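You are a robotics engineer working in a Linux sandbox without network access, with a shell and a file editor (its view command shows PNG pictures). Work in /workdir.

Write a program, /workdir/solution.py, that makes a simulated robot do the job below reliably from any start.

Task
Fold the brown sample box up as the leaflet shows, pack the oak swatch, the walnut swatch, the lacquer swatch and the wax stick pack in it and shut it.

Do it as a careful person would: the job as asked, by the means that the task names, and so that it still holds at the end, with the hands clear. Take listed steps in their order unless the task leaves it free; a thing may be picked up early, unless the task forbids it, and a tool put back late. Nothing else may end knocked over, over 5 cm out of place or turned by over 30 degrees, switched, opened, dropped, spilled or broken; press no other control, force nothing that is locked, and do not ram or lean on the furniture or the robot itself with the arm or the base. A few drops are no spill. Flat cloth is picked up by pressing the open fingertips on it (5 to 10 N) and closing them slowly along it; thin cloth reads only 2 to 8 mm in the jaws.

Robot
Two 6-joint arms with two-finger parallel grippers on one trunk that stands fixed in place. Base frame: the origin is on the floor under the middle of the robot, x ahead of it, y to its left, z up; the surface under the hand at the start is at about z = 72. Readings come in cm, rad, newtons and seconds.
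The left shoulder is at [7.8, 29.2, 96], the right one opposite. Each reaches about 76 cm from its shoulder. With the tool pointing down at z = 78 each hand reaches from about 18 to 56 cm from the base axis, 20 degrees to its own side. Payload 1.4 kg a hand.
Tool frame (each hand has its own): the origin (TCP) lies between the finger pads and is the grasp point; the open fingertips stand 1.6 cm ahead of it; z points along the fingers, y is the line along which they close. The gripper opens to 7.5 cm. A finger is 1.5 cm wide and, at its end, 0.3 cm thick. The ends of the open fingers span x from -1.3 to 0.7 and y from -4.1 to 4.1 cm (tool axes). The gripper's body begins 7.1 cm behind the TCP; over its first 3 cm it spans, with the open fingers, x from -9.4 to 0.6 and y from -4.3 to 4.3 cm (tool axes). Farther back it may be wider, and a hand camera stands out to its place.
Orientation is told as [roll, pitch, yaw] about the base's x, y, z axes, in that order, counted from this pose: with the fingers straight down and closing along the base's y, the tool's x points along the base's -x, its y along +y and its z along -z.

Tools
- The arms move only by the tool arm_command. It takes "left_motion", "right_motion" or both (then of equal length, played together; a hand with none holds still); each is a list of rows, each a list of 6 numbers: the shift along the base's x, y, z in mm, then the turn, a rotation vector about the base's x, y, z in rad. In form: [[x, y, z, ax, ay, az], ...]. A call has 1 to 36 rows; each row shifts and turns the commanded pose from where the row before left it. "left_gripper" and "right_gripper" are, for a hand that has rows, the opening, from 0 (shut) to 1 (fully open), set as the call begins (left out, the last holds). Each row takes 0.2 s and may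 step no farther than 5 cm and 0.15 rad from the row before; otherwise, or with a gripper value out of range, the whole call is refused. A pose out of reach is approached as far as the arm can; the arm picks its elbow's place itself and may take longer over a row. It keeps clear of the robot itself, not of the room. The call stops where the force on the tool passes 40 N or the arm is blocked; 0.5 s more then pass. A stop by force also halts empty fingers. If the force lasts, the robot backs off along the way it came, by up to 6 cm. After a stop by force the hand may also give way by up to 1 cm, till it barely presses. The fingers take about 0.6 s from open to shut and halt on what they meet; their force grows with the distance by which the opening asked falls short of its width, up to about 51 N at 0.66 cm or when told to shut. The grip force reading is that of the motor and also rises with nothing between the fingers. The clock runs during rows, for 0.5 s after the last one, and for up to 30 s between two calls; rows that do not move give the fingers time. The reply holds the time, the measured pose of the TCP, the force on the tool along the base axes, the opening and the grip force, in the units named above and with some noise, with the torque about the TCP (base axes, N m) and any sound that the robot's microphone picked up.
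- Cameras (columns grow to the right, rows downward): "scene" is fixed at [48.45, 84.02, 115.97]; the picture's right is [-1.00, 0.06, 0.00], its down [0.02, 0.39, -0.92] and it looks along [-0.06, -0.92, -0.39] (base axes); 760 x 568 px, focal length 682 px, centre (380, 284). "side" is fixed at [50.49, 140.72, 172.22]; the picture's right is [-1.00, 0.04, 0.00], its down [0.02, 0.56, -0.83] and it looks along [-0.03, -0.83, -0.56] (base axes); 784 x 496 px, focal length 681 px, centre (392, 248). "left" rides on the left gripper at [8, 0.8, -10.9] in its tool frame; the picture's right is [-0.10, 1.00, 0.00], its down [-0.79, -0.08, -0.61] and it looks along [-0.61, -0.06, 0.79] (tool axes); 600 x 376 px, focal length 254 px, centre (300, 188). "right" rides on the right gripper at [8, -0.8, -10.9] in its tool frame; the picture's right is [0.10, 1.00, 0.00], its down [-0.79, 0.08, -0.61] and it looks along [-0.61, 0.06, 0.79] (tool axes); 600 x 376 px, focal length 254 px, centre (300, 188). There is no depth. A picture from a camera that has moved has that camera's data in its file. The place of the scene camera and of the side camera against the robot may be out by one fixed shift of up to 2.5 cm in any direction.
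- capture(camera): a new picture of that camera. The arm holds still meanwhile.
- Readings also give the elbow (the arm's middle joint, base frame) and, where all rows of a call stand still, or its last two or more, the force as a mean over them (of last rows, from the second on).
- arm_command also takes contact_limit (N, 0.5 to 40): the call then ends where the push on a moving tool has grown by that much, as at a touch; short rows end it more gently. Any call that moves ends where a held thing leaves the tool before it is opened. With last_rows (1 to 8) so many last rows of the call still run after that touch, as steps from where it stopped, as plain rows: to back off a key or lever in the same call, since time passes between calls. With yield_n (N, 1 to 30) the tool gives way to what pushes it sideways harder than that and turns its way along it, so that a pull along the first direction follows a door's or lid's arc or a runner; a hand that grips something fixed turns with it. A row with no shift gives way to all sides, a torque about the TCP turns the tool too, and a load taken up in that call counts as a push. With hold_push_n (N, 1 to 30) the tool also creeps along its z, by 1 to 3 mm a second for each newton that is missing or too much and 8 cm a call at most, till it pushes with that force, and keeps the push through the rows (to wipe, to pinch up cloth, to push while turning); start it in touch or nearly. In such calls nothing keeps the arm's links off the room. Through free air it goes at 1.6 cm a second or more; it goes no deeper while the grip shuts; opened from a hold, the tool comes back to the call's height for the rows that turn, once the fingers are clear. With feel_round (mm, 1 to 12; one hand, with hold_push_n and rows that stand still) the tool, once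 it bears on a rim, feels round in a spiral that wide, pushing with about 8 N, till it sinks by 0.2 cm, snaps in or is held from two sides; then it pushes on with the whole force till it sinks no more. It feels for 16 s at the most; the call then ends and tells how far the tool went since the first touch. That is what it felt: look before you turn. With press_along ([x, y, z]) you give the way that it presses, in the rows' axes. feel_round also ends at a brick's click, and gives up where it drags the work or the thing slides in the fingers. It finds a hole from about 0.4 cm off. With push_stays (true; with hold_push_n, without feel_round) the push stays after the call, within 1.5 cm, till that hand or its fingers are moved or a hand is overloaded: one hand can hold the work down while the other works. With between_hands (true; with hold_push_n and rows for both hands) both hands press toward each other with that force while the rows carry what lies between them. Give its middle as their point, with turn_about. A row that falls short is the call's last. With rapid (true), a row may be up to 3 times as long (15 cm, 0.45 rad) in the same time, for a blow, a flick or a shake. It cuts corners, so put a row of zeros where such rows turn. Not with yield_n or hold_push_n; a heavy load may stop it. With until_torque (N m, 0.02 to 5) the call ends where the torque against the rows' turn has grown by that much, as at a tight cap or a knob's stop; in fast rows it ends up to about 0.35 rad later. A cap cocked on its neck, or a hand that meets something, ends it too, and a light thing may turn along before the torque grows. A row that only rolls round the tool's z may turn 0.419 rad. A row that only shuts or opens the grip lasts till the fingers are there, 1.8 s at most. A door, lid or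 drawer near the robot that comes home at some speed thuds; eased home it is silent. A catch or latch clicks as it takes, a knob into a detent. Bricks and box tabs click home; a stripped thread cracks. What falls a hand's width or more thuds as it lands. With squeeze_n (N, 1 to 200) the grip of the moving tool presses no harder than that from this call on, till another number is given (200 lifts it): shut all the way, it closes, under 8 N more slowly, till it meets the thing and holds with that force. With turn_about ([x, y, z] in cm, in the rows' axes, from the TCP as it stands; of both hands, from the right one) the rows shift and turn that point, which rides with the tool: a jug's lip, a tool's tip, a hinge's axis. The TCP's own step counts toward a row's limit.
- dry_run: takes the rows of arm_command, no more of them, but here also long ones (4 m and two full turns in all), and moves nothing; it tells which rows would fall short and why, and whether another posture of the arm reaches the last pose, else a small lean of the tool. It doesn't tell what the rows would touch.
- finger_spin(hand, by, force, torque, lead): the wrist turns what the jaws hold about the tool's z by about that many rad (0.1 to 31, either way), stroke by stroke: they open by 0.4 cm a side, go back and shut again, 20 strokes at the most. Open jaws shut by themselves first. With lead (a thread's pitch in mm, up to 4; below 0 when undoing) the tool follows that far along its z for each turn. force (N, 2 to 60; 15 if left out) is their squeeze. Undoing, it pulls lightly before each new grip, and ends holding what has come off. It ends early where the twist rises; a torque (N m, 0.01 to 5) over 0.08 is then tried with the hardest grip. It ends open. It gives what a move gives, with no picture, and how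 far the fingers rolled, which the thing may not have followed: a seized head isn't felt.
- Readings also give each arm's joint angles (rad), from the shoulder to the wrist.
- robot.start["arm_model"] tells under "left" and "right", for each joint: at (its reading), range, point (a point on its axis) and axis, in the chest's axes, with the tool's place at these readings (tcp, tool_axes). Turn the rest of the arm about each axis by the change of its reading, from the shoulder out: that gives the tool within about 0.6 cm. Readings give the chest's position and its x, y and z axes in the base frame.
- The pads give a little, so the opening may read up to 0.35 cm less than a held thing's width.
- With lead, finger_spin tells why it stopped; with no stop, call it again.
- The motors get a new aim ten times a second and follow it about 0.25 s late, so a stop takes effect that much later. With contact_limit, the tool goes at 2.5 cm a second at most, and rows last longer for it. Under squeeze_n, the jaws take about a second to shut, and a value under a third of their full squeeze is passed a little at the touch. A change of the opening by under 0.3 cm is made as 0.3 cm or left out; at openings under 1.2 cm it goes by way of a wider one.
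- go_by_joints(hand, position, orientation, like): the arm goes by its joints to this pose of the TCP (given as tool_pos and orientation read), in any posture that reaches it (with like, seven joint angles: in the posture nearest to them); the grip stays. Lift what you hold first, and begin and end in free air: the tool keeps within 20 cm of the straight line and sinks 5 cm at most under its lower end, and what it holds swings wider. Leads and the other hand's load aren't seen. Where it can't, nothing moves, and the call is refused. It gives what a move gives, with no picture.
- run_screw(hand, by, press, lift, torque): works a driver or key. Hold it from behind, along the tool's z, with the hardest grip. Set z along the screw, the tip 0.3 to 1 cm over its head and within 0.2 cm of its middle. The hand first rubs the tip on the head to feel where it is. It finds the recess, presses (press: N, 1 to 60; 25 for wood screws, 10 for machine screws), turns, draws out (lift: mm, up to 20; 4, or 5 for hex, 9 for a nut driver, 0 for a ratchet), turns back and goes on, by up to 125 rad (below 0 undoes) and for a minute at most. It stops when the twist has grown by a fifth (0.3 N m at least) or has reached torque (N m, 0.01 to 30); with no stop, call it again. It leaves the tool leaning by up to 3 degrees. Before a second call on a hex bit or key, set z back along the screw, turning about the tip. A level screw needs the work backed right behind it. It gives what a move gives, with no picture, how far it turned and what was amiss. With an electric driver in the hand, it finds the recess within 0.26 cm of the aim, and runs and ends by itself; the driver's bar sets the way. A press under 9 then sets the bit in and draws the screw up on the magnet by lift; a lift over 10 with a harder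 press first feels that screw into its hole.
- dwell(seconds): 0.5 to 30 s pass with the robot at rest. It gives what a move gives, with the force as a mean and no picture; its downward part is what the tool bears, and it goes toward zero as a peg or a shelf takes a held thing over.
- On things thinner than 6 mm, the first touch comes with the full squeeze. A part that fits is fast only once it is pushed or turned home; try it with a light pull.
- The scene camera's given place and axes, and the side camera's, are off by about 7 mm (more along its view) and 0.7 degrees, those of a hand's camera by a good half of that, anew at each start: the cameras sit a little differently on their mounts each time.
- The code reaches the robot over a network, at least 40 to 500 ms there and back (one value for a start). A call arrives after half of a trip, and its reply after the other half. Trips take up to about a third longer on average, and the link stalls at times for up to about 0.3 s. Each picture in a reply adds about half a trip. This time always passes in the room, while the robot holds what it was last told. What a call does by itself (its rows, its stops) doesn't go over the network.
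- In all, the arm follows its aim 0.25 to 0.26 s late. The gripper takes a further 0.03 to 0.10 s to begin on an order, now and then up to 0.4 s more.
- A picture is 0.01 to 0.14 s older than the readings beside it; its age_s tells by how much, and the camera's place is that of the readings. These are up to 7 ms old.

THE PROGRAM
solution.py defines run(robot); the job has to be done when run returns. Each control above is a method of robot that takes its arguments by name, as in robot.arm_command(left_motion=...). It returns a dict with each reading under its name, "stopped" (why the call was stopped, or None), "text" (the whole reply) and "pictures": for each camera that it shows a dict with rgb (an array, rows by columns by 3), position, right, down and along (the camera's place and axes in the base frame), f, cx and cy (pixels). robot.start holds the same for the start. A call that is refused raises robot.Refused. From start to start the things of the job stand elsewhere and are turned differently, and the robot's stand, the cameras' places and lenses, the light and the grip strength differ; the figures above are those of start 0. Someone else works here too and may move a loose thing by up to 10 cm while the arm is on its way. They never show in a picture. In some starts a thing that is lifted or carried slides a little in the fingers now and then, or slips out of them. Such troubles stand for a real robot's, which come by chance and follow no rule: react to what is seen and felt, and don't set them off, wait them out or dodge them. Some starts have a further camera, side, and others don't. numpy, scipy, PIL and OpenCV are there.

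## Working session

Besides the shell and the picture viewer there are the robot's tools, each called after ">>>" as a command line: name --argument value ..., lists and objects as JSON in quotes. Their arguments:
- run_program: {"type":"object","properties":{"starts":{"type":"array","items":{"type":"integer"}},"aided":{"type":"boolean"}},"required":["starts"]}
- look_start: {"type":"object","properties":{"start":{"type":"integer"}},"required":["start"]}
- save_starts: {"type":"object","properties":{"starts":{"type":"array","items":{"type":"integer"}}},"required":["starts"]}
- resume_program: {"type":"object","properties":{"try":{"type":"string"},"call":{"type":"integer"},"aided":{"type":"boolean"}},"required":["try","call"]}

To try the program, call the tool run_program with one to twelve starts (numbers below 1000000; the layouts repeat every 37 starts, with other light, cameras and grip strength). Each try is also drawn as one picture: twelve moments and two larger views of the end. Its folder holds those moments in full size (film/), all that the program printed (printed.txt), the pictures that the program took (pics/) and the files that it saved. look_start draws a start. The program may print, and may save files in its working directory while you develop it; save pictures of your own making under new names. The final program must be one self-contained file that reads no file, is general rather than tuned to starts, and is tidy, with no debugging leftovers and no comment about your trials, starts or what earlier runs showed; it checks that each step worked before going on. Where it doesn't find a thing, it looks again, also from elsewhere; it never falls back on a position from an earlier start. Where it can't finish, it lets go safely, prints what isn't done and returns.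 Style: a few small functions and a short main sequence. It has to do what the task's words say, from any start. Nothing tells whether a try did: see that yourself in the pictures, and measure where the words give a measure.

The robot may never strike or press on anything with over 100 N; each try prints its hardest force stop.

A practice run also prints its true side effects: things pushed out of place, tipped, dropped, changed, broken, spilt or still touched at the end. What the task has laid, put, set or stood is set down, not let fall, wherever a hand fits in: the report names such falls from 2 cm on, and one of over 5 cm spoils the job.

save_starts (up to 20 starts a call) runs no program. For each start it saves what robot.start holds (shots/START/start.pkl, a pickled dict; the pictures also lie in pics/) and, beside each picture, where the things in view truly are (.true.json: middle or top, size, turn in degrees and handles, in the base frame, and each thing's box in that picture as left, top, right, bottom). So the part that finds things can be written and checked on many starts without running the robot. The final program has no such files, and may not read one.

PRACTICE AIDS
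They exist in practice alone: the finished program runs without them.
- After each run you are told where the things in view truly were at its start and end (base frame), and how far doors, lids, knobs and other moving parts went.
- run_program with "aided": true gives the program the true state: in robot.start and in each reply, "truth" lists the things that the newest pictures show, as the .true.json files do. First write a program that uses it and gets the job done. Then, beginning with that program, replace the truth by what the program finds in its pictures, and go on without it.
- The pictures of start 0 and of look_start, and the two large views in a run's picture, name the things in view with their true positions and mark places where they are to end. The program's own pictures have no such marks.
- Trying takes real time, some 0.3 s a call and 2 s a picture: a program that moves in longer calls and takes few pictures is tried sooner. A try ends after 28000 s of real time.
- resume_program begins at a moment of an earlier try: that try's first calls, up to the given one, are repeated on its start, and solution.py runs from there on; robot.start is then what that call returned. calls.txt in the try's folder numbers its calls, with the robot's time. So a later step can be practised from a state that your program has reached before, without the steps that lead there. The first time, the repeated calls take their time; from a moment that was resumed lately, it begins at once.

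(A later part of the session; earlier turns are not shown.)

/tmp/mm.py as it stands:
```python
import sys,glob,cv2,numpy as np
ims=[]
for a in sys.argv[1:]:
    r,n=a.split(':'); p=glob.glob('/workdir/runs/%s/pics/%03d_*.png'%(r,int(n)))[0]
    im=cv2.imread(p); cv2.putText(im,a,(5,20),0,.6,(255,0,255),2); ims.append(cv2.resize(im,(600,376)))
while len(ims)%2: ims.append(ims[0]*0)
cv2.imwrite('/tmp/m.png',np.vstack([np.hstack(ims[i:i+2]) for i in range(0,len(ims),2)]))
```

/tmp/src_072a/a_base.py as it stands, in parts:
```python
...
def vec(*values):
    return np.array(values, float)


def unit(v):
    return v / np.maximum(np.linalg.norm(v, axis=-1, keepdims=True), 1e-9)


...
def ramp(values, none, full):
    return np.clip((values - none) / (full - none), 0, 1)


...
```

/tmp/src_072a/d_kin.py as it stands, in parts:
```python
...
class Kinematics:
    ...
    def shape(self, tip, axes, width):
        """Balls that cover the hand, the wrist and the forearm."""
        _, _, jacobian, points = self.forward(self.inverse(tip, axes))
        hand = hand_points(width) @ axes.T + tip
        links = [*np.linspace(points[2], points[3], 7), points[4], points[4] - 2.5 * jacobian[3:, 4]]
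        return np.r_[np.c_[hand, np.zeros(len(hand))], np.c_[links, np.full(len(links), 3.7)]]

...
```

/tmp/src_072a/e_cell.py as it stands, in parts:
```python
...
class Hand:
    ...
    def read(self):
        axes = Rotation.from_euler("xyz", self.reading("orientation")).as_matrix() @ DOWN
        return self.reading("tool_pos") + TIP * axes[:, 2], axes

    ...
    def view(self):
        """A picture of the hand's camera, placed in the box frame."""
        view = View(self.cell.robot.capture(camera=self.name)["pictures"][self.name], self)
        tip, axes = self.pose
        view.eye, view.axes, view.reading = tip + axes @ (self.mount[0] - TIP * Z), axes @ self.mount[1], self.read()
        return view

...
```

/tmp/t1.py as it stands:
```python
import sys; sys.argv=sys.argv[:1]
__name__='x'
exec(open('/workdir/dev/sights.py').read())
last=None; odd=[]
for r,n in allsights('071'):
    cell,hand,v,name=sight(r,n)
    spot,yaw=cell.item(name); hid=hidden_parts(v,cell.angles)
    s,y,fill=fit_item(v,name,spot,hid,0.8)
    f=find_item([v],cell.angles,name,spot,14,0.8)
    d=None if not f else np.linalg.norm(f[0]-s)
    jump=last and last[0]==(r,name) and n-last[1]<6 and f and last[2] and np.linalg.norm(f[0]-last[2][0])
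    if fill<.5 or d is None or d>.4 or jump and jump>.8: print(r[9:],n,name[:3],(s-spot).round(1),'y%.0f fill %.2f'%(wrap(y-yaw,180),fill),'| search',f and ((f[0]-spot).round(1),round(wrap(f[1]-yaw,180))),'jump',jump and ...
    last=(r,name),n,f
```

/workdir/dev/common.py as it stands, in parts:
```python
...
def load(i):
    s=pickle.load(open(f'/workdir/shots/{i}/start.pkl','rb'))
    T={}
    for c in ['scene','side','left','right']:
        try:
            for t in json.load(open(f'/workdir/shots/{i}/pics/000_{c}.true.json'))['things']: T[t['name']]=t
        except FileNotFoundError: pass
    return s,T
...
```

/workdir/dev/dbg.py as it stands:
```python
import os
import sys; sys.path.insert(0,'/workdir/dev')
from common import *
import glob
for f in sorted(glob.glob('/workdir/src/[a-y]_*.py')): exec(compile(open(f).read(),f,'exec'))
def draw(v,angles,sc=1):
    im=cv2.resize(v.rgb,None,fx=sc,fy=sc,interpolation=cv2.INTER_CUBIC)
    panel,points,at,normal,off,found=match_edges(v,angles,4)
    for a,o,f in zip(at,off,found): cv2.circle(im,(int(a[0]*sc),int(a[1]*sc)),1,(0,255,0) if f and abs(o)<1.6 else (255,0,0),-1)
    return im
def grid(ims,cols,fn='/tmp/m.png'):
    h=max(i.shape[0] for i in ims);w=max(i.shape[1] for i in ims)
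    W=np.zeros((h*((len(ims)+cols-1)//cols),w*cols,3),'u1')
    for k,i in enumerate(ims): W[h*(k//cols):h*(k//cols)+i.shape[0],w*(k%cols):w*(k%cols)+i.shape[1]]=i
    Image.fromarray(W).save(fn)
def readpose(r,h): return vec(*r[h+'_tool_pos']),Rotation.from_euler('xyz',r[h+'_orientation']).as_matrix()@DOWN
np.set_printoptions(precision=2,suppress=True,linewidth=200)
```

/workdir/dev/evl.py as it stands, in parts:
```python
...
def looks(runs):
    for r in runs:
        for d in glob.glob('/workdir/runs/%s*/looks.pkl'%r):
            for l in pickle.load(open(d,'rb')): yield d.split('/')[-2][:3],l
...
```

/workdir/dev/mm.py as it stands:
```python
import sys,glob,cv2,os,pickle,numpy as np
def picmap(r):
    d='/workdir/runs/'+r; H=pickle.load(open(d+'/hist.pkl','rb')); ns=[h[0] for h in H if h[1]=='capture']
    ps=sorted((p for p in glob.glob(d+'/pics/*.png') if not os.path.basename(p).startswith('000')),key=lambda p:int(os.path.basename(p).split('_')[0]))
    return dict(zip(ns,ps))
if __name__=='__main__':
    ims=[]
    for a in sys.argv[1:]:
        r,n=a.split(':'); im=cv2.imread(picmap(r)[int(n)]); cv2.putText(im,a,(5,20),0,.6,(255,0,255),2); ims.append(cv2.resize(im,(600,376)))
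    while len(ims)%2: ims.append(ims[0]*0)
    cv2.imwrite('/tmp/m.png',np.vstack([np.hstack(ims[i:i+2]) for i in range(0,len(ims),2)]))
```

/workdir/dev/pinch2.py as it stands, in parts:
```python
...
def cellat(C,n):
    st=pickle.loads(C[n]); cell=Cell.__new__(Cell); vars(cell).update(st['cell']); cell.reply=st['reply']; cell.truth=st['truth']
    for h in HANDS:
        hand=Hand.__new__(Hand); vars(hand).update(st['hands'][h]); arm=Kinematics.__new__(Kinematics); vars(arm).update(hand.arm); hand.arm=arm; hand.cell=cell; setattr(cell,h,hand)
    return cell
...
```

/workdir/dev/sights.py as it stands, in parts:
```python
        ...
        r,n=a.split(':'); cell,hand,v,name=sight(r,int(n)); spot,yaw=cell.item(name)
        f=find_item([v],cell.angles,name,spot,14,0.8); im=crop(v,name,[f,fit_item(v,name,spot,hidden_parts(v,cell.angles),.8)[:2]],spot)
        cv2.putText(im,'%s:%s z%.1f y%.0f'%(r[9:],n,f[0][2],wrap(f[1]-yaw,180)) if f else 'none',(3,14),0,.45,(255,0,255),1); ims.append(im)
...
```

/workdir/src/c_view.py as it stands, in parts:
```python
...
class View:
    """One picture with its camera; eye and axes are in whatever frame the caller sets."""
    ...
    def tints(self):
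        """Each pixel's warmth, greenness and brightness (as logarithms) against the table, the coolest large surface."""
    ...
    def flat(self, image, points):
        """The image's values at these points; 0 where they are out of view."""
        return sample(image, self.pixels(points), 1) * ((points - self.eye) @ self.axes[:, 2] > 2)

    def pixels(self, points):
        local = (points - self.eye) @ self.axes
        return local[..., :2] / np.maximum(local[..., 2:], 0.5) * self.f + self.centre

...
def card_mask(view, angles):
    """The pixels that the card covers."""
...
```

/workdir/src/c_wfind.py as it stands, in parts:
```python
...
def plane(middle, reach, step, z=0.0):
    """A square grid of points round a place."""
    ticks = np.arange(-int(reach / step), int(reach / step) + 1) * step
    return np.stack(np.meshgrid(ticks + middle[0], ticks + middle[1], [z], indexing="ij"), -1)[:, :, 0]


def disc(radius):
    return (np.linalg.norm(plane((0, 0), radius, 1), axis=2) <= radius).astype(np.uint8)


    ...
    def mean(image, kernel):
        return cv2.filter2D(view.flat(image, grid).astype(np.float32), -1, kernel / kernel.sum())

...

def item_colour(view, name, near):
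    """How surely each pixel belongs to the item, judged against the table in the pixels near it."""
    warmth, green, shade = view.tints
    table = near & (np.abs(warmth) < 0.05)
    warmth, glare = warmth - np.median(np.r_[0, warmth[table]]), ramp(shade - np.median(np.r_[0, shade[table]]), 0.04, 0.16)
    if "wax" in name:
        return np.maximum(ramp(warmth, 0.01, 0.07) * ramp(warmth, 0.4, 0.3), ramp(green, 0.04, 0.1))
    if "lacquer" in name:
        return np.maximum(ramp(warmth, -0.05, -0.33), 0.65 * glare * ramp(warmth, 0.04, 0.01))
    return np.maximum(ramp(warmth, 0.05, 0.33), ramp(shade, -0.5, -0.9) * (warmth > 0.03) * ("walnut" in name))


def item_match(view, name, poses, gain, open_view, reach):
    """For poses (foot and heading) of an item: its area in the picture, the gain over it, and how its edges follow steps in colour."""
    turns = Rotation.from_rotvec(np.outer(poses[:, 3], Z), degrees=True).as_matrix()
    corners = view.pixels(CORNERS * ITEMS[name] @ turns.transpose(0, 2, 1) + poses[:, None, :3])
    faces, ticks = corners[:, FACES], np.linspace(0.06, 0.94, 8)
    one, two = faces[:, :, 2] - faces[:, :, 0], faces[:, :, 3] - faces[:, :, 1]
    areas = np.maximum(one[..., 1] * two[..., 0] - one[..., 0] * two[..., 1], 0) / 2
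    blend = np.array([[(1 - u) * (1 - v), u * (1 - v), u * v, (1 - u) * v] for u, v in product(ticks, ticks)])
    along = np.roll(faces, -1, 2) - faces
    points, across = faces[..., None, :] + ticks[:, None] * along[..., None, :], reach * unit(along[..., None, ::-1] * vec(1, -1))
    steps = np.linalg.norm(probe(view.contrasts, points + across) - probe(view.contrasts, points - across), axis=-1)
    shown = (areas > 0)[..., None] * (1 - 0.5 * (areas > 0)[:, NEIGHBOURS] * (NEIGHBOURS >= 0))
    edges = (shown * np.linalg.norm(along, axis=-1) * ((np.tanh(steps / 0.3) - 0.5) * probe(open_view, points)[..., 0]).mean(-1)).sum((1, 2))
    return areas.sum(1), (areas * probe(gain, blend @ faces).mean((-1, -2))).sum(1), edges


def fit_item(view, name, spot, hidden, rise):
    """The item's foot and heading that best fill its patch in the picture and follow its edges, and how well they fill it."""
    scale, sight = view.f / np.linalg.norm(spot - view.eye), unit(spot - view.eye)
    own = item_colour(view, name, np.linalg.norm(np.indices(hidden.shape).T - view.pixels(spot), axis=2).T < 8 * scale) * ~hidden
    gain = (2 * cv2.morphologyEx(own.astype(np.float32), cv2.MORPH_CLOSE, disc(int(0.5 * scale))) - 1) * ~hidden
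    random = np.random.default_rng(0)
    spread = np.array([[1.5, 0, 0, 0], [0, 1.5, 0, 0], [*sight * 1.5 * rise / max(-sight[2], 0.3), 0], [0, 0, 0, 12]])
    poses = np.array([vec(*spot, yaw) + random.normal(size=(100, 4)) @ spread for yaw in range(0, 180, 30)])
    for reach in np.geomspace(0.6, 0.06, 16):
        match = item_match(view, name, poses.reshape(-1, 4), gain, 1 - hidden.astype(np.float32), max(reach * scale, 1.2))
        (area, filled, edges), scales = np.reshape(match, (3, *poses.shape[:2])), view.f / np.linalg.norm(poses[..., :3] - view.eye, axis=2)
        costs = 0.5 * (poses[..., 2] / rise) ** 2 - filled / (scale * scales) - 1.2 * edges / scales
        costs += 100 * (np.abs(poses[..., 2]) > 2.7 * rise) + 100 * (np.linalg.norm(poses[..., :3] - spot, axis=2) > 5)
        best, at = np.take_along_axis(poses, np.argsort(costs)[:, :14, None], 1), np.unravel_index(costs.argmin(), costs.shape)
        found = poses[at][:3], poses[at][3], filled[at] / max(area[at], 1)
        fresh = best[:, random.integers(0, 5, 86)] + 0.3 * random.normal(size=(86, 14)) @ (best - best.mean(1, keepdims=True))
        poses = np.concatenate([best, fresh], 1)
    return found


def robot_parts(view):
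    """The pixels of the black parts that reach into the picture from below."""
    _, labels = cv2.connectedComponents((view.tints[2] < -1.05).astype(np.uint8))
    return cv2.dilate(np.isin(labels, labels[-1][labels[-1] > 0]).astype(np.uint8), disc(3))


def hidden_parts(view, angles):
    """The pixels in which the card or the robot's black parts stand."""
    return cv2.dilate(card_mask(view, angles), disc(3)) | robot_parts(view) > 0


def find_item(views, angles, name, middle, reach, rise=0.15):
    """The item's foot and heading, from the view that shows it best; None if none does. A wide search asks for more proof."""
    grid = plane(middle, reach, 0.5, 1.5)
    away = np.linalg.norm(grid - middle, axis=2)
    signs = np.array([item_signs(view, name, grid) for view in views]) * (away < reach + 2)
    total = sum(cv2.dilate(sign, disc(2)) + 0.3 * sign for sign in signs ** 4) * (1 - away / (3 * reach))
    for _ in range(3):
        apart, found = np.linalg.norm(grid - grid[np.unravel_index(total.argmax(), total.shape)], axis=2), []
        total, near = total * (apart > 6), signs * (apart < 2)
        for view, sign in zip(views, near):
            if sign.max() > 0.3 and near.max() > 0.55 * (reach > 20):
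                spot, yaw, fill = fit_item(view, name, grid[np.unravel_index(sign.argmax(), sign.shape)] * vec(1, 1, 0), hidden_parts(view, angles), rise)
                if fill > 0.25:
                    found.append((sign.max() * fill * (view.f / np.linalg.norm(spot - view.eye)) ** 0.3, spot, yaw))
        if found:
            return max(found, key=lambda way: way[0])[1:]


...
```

View /tmp/m.png

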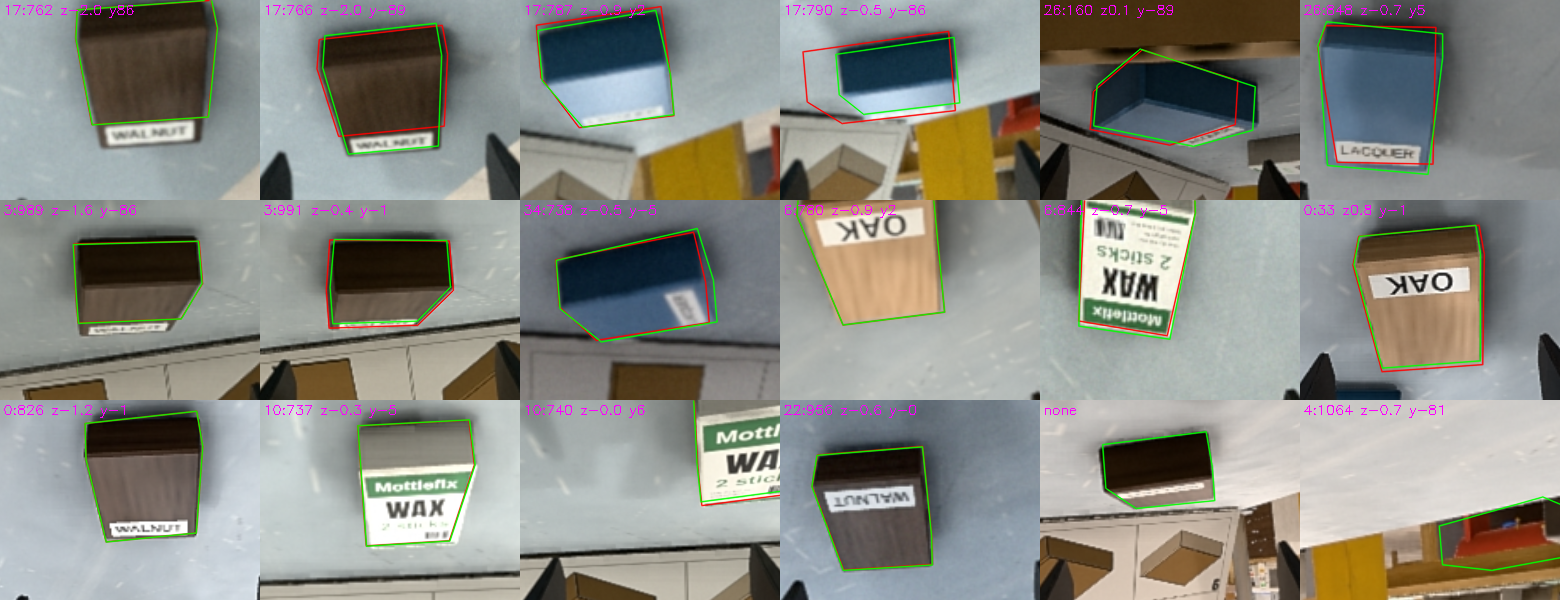

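```bash
cd /workdir; cat > /tmp/e1.py <<'E'
exec(open('/workdir/dev/ed.py').read())
s=open('/workdir/src/c_wfind.py').read()
a=s.index('def item_colour('); b=s.index('def item_match(')
s=s[:a]+'''def item_colour(view, name, spot, scale, hidden):
    """How surely each pixel belongs to the item, judged against the table near it; a swatch's label is left open."""
    warmth, green, shade = view.tints
    table = (np.linalg.norm(np.indices(hidden.shape).T - view.pixels(spot), axis=2).T < 8 * scale) & (np.abs(warmth) < 0.05)
    warmth, glare = warmth - np.median(np.r_[0, warmth[table]]), ramp(shade - np.median(np.r_[0, shade[table]]), 0.04, 0.16)
    paper = ramp(warmth, 0.01, 0.07) * ramp(warmth, 0.4, 0.3)
    if "wax" in name:
        own = np.maximum(paper, ramp(green, 0.04, 0.1))
    elif "lacquer" in name:
        own = np.maximum(ramp(warmth, -0.05, -0.33), 0.65 * glare * ramp(warmth, 0.04, 0.01))
    else:
        own = np.maximum(ramp(warmth, 0.05, 0.25), ramp(shade, -0.5, -0.9) * (warmth > -0.03) * ("walnut" in name))
    own = (own * ~hidden).astype(np.float32)
    label = cv2.dilate(own, disc(int(1.3 * scale))) * np.maximum(paper * ramp(shade, -0.4, -0.2), glare) * ("swatch" in name)
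    return cv2.morphologyEx(np.maximum(own, 0.55 * label), cv2.MORPH_CLOSE, disc(int(0.5 * scale)))


'''+s[b:]
a=s.index('def fit_item('); b=s.index('def robot_parts(')
s=s[:a]+'''def fit_item(view, name, spot, hidden, yaw=None):
    """The item's foot and heading that best fill its patch in the picture and follow its edges, and how well they fill it.

    Where the heading is about known, the item's height against the view is left freer.
    """
    scale, sight, rise = view.f / np.linalg.norm(spot - view.eye), unit(spot - view.eye), 0.15 if yaw is None else 0.8
    gain, random = (2 * item_colour(view, name, spot, scale, hidden) - 1) * ~hidden, np.random.default_rng(0)
    spread = np.array([[1.5, 0, 0, 0], [0, 1.5, 0, 0], [*sight * 1.5 * rise / max(-sight[2], 0.3), 0], [0, 0, 0, 12]])
    poses = np.array([vec(*spot, (yaw or 0) + swing) + random.normal(size=(120, 4)) @ spread for swing in (0, 0, 30, 60, 90, 120, 150)])
    for reach in np.geomspace(0.5, 0.05, 22):
        match = item_match(view, name, poses.reshape(-1, 4), gain, 1 - hidden.astype(np.float32), max(reach * scale, 1.2))
        (area, filled, edges), scales = np.reshape(match, (3, *poses.shape[:2])), view.f / np.linalg.norm(poses[..., :3] - view.eye, axis=2)
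        costs = 0.5 * (poses[..., 2] / rise) ** 2 - filled / (scale * scales) - 1.2 * edges / scales
        costs += 100 * (np.abs(poses[..., 2]) > 2.7 * rise) + 100 * (np.linalg.norm(poses[..., :3] - spot, axis=2) > 5)
        costs += 0 if yaw is None else 4 * np.sin(np.radians(poses[..., 3] - yaw)) ** 2
        best, at = np.take_along_axis(poses, np.argsort(costs)[:, :16, None], 1), np.unravel_index(costs.argmin(), costs.shape)
        found = poses[at][:3], poses[at][3], filled[at] / max(area[at], 1)
        steps = 0.27 * random.normal(size=(104, 16)) @ (best - best.mean(1, keepdims=True)) + reach * random.normal(size=(104, 4)) * random.random((104, 1)) @ spread
        poses = np.concatenate([best, best[:, random.integers(0, 5, 104)] + steps], 1)
    return found


'''+s[b:]
s=s.replace('def find_item(views, angles, name, middle, reach, rise=0.15):','def find_item(views, angles, name, middle, reach, about=None):').replace('hidden_parts(view, angles), rise)','hidden_parts(view, angles), about)')
open('/workdir/src/c_wfind.py','w').write(s)
E
python3 /tmp/e1.py; sed -i 's/spot,14,0.8)/spot,14,yaw)/; s/cell.angles),.8)/cell.angles),yaw)/' dev/sights.py; sed -i 's/hid,0.8)/hid,yaw)/; s/spot,14,0.8)/spot,14,yaw)/' /tmp/t1.py; (time python3 /tmp/t1.py) 2>&1 | tail -60 > /tmp/o1.txt & python3 dev/sights.py 071_start17:{762,766,787,790,831,861} 071_start26:{160,848} 071_start3:{989,991,179} 071_start34:{738,777,840} 071_start6:{780,844,847} 071_start0:{33,826} 071_start10:{737,740} 071_start4:{1062,949,925}; python3 dev/surv3.py $(cd runs; ls -d 071_start*) ; wait; cat /tmp/o1.txt
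```

```text
071_start0 5  | oak 0.5   0 | wal 0.7   0 | lac 0.5   0 | wax 0.5   0
071_start10 5  | oak 0.5  -0 | wal 0.7   0 | lac 0.6  -0 | wax 0.8  -0
071_start12 5  | oak 0.8   1 | wal 0.6   1 | lac 0.5  -0 | wax 0.7   0
071_start14 5  | oak 0.1  -0 | wal 0.6  -0 | lac 0.3   0 | wax 0.3   1
071_start17 5  | oak 0.2  -0 | wal 0.6  -1 | lac 0.9   1 | wax 0.8  -1
071_start22 5  | oak 0.4  -0 | wal 0.7  -2 | lac 0.1  -0 | wax 0.5  -0
071_start26 5  | oak 0.1  -0 | wal 0.8   1 | lac 0.3   1 | wax 0.8  -1
071_start29 5  | oak 0.1   2 | wal 0.4   0 | lac 0.1   1 | wax 0.3   0
071_start3 5  | oak 0.6  -0 | wal 0.4  -1 | lac 0.1  -2 | wax 0.7   0
071_start34 5  | oak 0.5  -0 | wal 0.8  -0 | lac 0.1   2 | wax 0.8   1
071_start4 5  | oak 1.3   0 | wal 1.2  -1 | lac 0.9   1 | wax 1.3  -2
071_start6 5  | oak 0.1  -0 | wal 0.2   1 | lac 0.1   1 | wax 0.1  -1
10 737 wax [-0.8 -0.5 -0.3] y-5 fill 0.49 | search (array([-0.8, -0.5, -0.3]), -5) jump False
10 740 wax [-0.9 -4.9 -0.4] y6 fill 0.98 | search (array([-0.6, -5.2, -0.2]), 4) jump [-0.3 -5.6  0.1]
17 787 lac [-0.1  1.5 -1.2] y4 fill 0.64 | search (array([ 0.6,  1.3, -0.9]), 1) jump False
17 790 lac [-0.7  0.3 -0.9] y4 fill 0.73 | search (array([ 0.5, -0.4, -0.4]), 13) jump [ 0.9 -0.5  0.4]
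26 781 oak [ 4.3  2.2 -1.2] y-13 fill 0.26 | search (array([ 6.6,  2.3, -0.5]), 3) jump [ 6.7  2.3 -0.2]
26 851 lac [ 0.1 -0.1 -0.6] y1 fill 0.89 | search (array([ 0.1, -0.2, -0.6]), 1) jump [ 0.  -0.1 -0.9]
29 14 lac [-4.3  2.3 -1. ] y-2 fill 0.21 | search (array([-7. ,  4.7,  0.4]), -6) jump [-6.9  4.6  0.1]
3 179 lac [-1.6 -0.6  0.1] y19 fill 0.75 | search (array([-1.6, -0.6,  0.2]), 19) jump [-1.7 -0.6  0. ]
3 182 lac [1.1 0.6 0.1] y85 fill 0.91 | search (array([1.1, 0.6, 0.1]), 85) jump [ 1.9 -0.7 -0. ]
3 991 wal [-0.2  0.9 -0.9] y1 fill 1.00 | search (array([-0.2,  0.9, -0.9]), 1) jump [-0.2  0.9 -0.4]
34 705 wal [-0.   0.7 -0.7] y-1 fill 0.76 | search (array([-0. ,  0.7, -0.7]), -1) jump [ 0.8 -0.1  0.3]
4 1062 wal [-0.5  0.8 -1.1] y3 fill 0.73 | search None jump None
4 1064 wal [-3.8 -3.   1.4] y10 fill 0.98 | search (array([  2.3, -15.4,  -0.7]), -81) jump None
4 1066 wal [ 0.2 -5.   0.6] y-7 fill 1.00 | search (array([13.6, -1.4,  0.9]), 8) jump [19.4  1.8  1.5]
4 1068 wal [-0.9 -4.6  1.5] y33 fill 1.00 | search (array([16.2,  6.3,  1.2]), -3) jump [11.7  3.   0.3]
4 1070 wal [-2.6 -4.3  0.6] y6 fill 1.00 | search (array([3.9, 1.5, 1. ]), 7) jump [ 0.9 -1.1 -0.1]
6 780 oak [ 0.5  1.9 -0.9] y2 fill 0.91 | search (array([ 0.5,  1.9, -0.9]), 2) jump [-0.4  1.1  0.7]

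real	1m48.536s
user	1m37.439s
sys	0m14.589s
```

View /tmp/m.png

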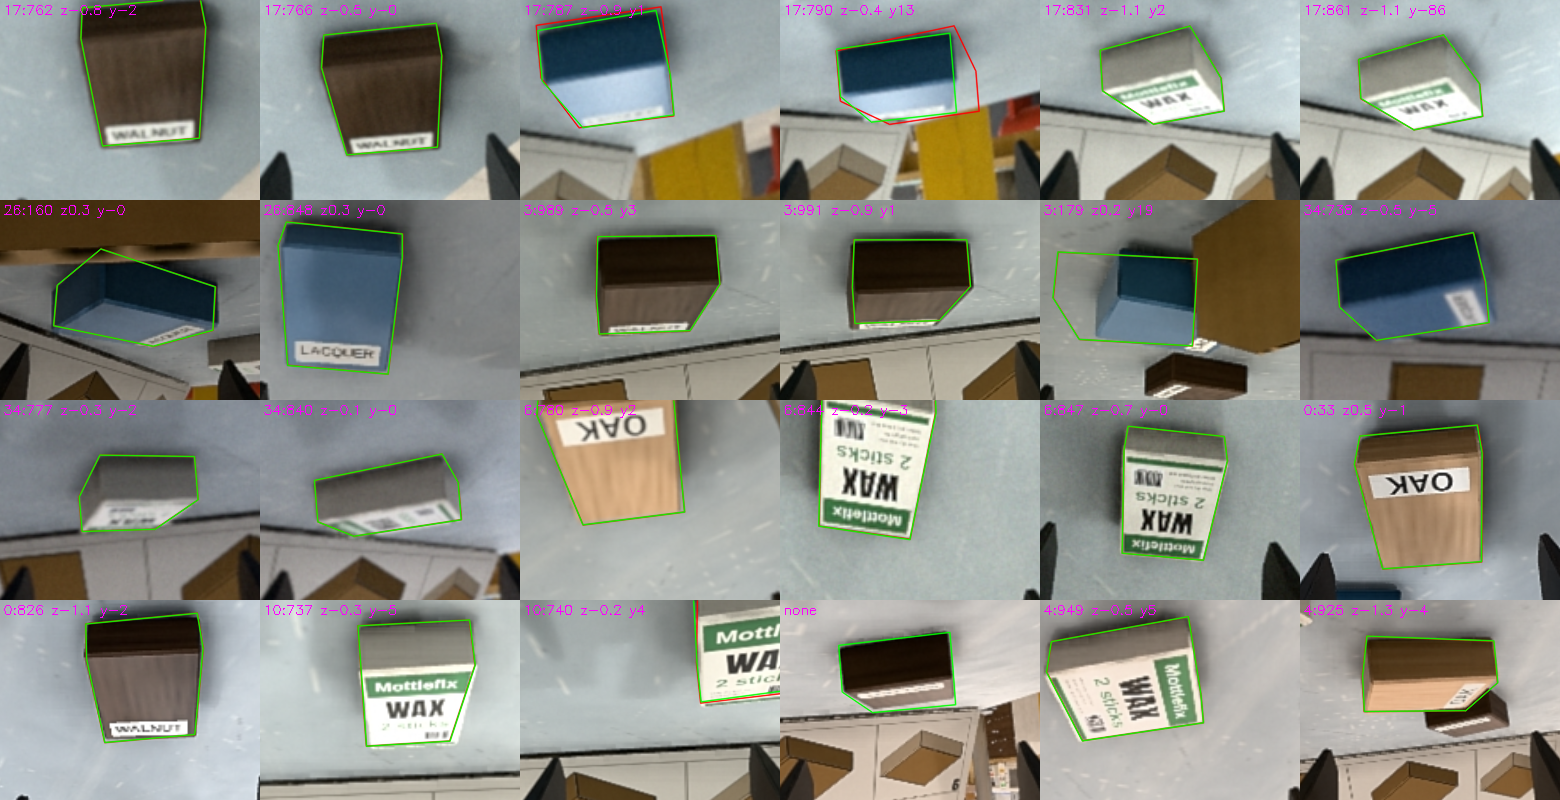

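```bash
cd /workdir; cat > /tmp/t2.py <<'E'
import sys; sys.argv=sys.argv[:1]
__name__='x'
exec(open('/workdir/dev/sights.py').read())
def lview(l): return View(dict(rgb=l['rgb'],position=l['eye'],right=l['axes'][:,0],down=l['axes'][:,1],along=l['axes'][:,2],f=l['f'],cx=l['centre'][0],cy=l['centre'][1]))
ims=[]
for d in sorted(glob.glob('/workdir/runs/07[01]*')):
    C=pickle.load(open(d+'/cps.pkl','rb')); LK=pickle.load(open(d+'/looks.pkl','rb'))
    ls=[l for l in LK if l['n'] in C and len(cellat(C,l['n']).packed)>=3 and l['angles']['lid']<30]
    for l in ls[-3:-1]:
        c=cellat(C,l['n']); v=lview(l); m=card_mask(v,l['angles'])>0; m&=robot_parts(v)==0; ref=np.median(v.tints[:,m],1); o=''
        for name,(s,y) in c.packed.items():
            g=plane(s,1.2,.3,2.2); o+=' %s %s'%(name[:3],(np.array([np.median(v.flat(t,g)) for t in v.tints])-ref*[1,1,0]).round(2))
        print(d[-11:],l['n'],'card',ref.round(2),o)
        g=plane((0,0),9,.09,2.2); px=v.pixels(g).astype('f4'); im=cv2.remap(v.rgb,px,None,1); t=cv2.remap(np.clip(np.dstack([128+(v.tints[0]-ref[0])*250,128+(v.tints[1]-ref[1])*900,128+v.tints[2]*100]),0,255).astype('u1'),px,None,1); ims+=[im,t]
grid(ims[:32],8)
E
python3 /tmp/t2.py; cat dev/evl3.py
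```

```text
/071_start0 903 card [ 0.55  0.05 -0.38]  oak [-0.03 -0.03 -0.16] wal [-0.23 -0.05 -0.47] lac [-0.87 -0.04 -0.1 ] wax [-0.46 -0.03  0.1 ]
/071_start0 929 card [ 0.56  0.05 -0.4 ]  oak [-0.07 -0.04  0.03] wal [-0.19 -0.08 -0.66] lac [-0.87 -0.05 -0.09] wax [-0.46 -0.05  0.12]
071_start10 764 card [ 0.56  0.05 -0.4 ]  oak [ 0.08  0.02 -0.64] wal [ 0.05  0.02 -0.7 ] lac [-0.78 -0.04 -0.14] wax [-0.5  -0.02  0.  ]
071_start10 787 card [ 0.57  0.05 -0.48]  oak [-0.1  -0.05  0.03] wal [-0.2  -0.08 -0.67] lac [-0.89 -0.05 -0.13] wax [-0.49 -0.05  0.17]
071_start22 1041 card [ 0.62  0.06 -0.63]  oak [-0.17 -0.06  0.05] wal [-0.33 -0.1  -0.52] lac [-0.95 -0.05 -0.13] wax [-0.51 -0.07  0.29]
071_start22 1044 card [ 0.58  0.05 -0.5 ]  oak [-0.13 -0.05  0.06] wal [-0.29 -0.09 -0.52] lac [-0.78 -0.06  0.08] wax [-0.49 -0.05  0.25]
071_start26 897 card [ 0.59  0.06 -0.38]  oak [-0.11 -0.05  0.12] wal [-0.46 -0.06 -0.62] lac [-0.77 -0.08  0.12]
071_start26 906 card [ 0.61  0.07 -0.58]  oak [-0.13 -0.06 -0.01] wal [-0.29 -0.09 -0.63] lac [-0.84 -0.07 -0.03] wax [-0.54 -0.07  0.14]
/071_start6 854 card [ 0.62  0.07 -0.43]  oak [-0.1  -0.05 -0.05] wal [-0.52 -0.07 -0.  ] lac [-1.08 -0.04 -0.34]
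/071_start6 864 card [ 0.57  0.06 -0.43]  oak [-0.04 -0.04 -0.01] wal [-0.07 -0.06 -0.83] lac [-1.03 -0.03 -0.4 ] wax [-0.46 -0.06  0.16]
# replay the looks of a run with the present fit
import sys,time,pickle
ARGS=sys.argv[1:]
exec(open('/workdir/dev/dbg.py').read())
def mkview(l):
    A,eye,axes=l['before']
    return View(dict(rgb=l['rgb'],position=eye,right=axes[:,0],down=axes[:,1],along=axes[:,2],f=l['f'],cx=l['centre'][0],cy=l['centre'][1]))
bad=[];shs=[];t=time.time();errs={};healed=0
for d in sum([sorted(glob.glob('/workdir/runs/'+a+'*')) for a in ARGS[1:]],[]):
    LK=pickle.load(open(d+'/looks.pkl','rb')); known={}; cur={}
    for l in LK[::int(os.environ.get('EVERY',1))]:
        A=dict(l['before'][0]); T=l['truth']
        D={k:3 for k in HINGES if abs(A[k])>8}
        if T.get('inner',0)>176 and T['front']>85:
            A.update(front=90,inner=180,sideL=90,sideR=90,fearR=90,fearL=90 if T['fearL']>60 else T['fearL'])
            D={k:v for k,v in D.items() if k not in ('front','inner','sideL','sideR','fearL','fearR')}
            l['unsure']={k:v for k,v in l['unsure'].items() if k not in('front','inner')}
        for k in HINGES:
            if 'ear' in k and A['side'+k[-1]]>60 and A[k]<30:
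                if k in known: A[k]=known[k]; D[k]=3
                else: D[k]=12
        D.update({k:max(v,D.get(k,0)) for k,v in l['unsure'].items()})
        B=dict(A); v,A,counts=fit_close(mkview(l),A,l['tip'],l['slid'],D); sh=fitted_share(counts); shs.append(sh)
        if sh>.55: known.update({k:A[k] for k in D if 'ear' in k and counts[k][0]>=max(8,.6*counts[k][1])})
        ch={k:(round(B[k]),round(A[k]),round(T.get(k,-99))) for k in D if k in l['unsure'] or abs(A[k]-B[k])>1}
        for k,x in ch.items():
            if k in T: errs.setdefault(k[:4],[]).append(x[1]-x[2])
        w={k:x for k,x in ch.items() if abs(x[1]-x[2])>7 and (x[2]>-99 or abs(x[1]-x[0])>12)}
        if w or sh<.6:
            print(d[-2:],l['n'],l['hand'][0],'%.2f'%sh,*['%s%s %d>%d/%d(%d/%d)'%('*'*(k in l['unsure']),k,*x,*counts[k]) for k,x in w.items()]); bad.append(draw(v,A)); cv2.putText(bad[-1],'%s %d'%(d[-2:],l['n']),(3,20),0,.6,(255,0,255),2)
print(*['%s %.1f'%(k,np.percentile(np.abs(e),80)) for k,e in sorted(errs.items())],'share',np.percentile(shs,[3,15,50]),len(shs),len(bad),time.time()-t)
pickle.dump(bad,open('/tmp/bad%s.pkl'%ARGS[0],'wb'))
```

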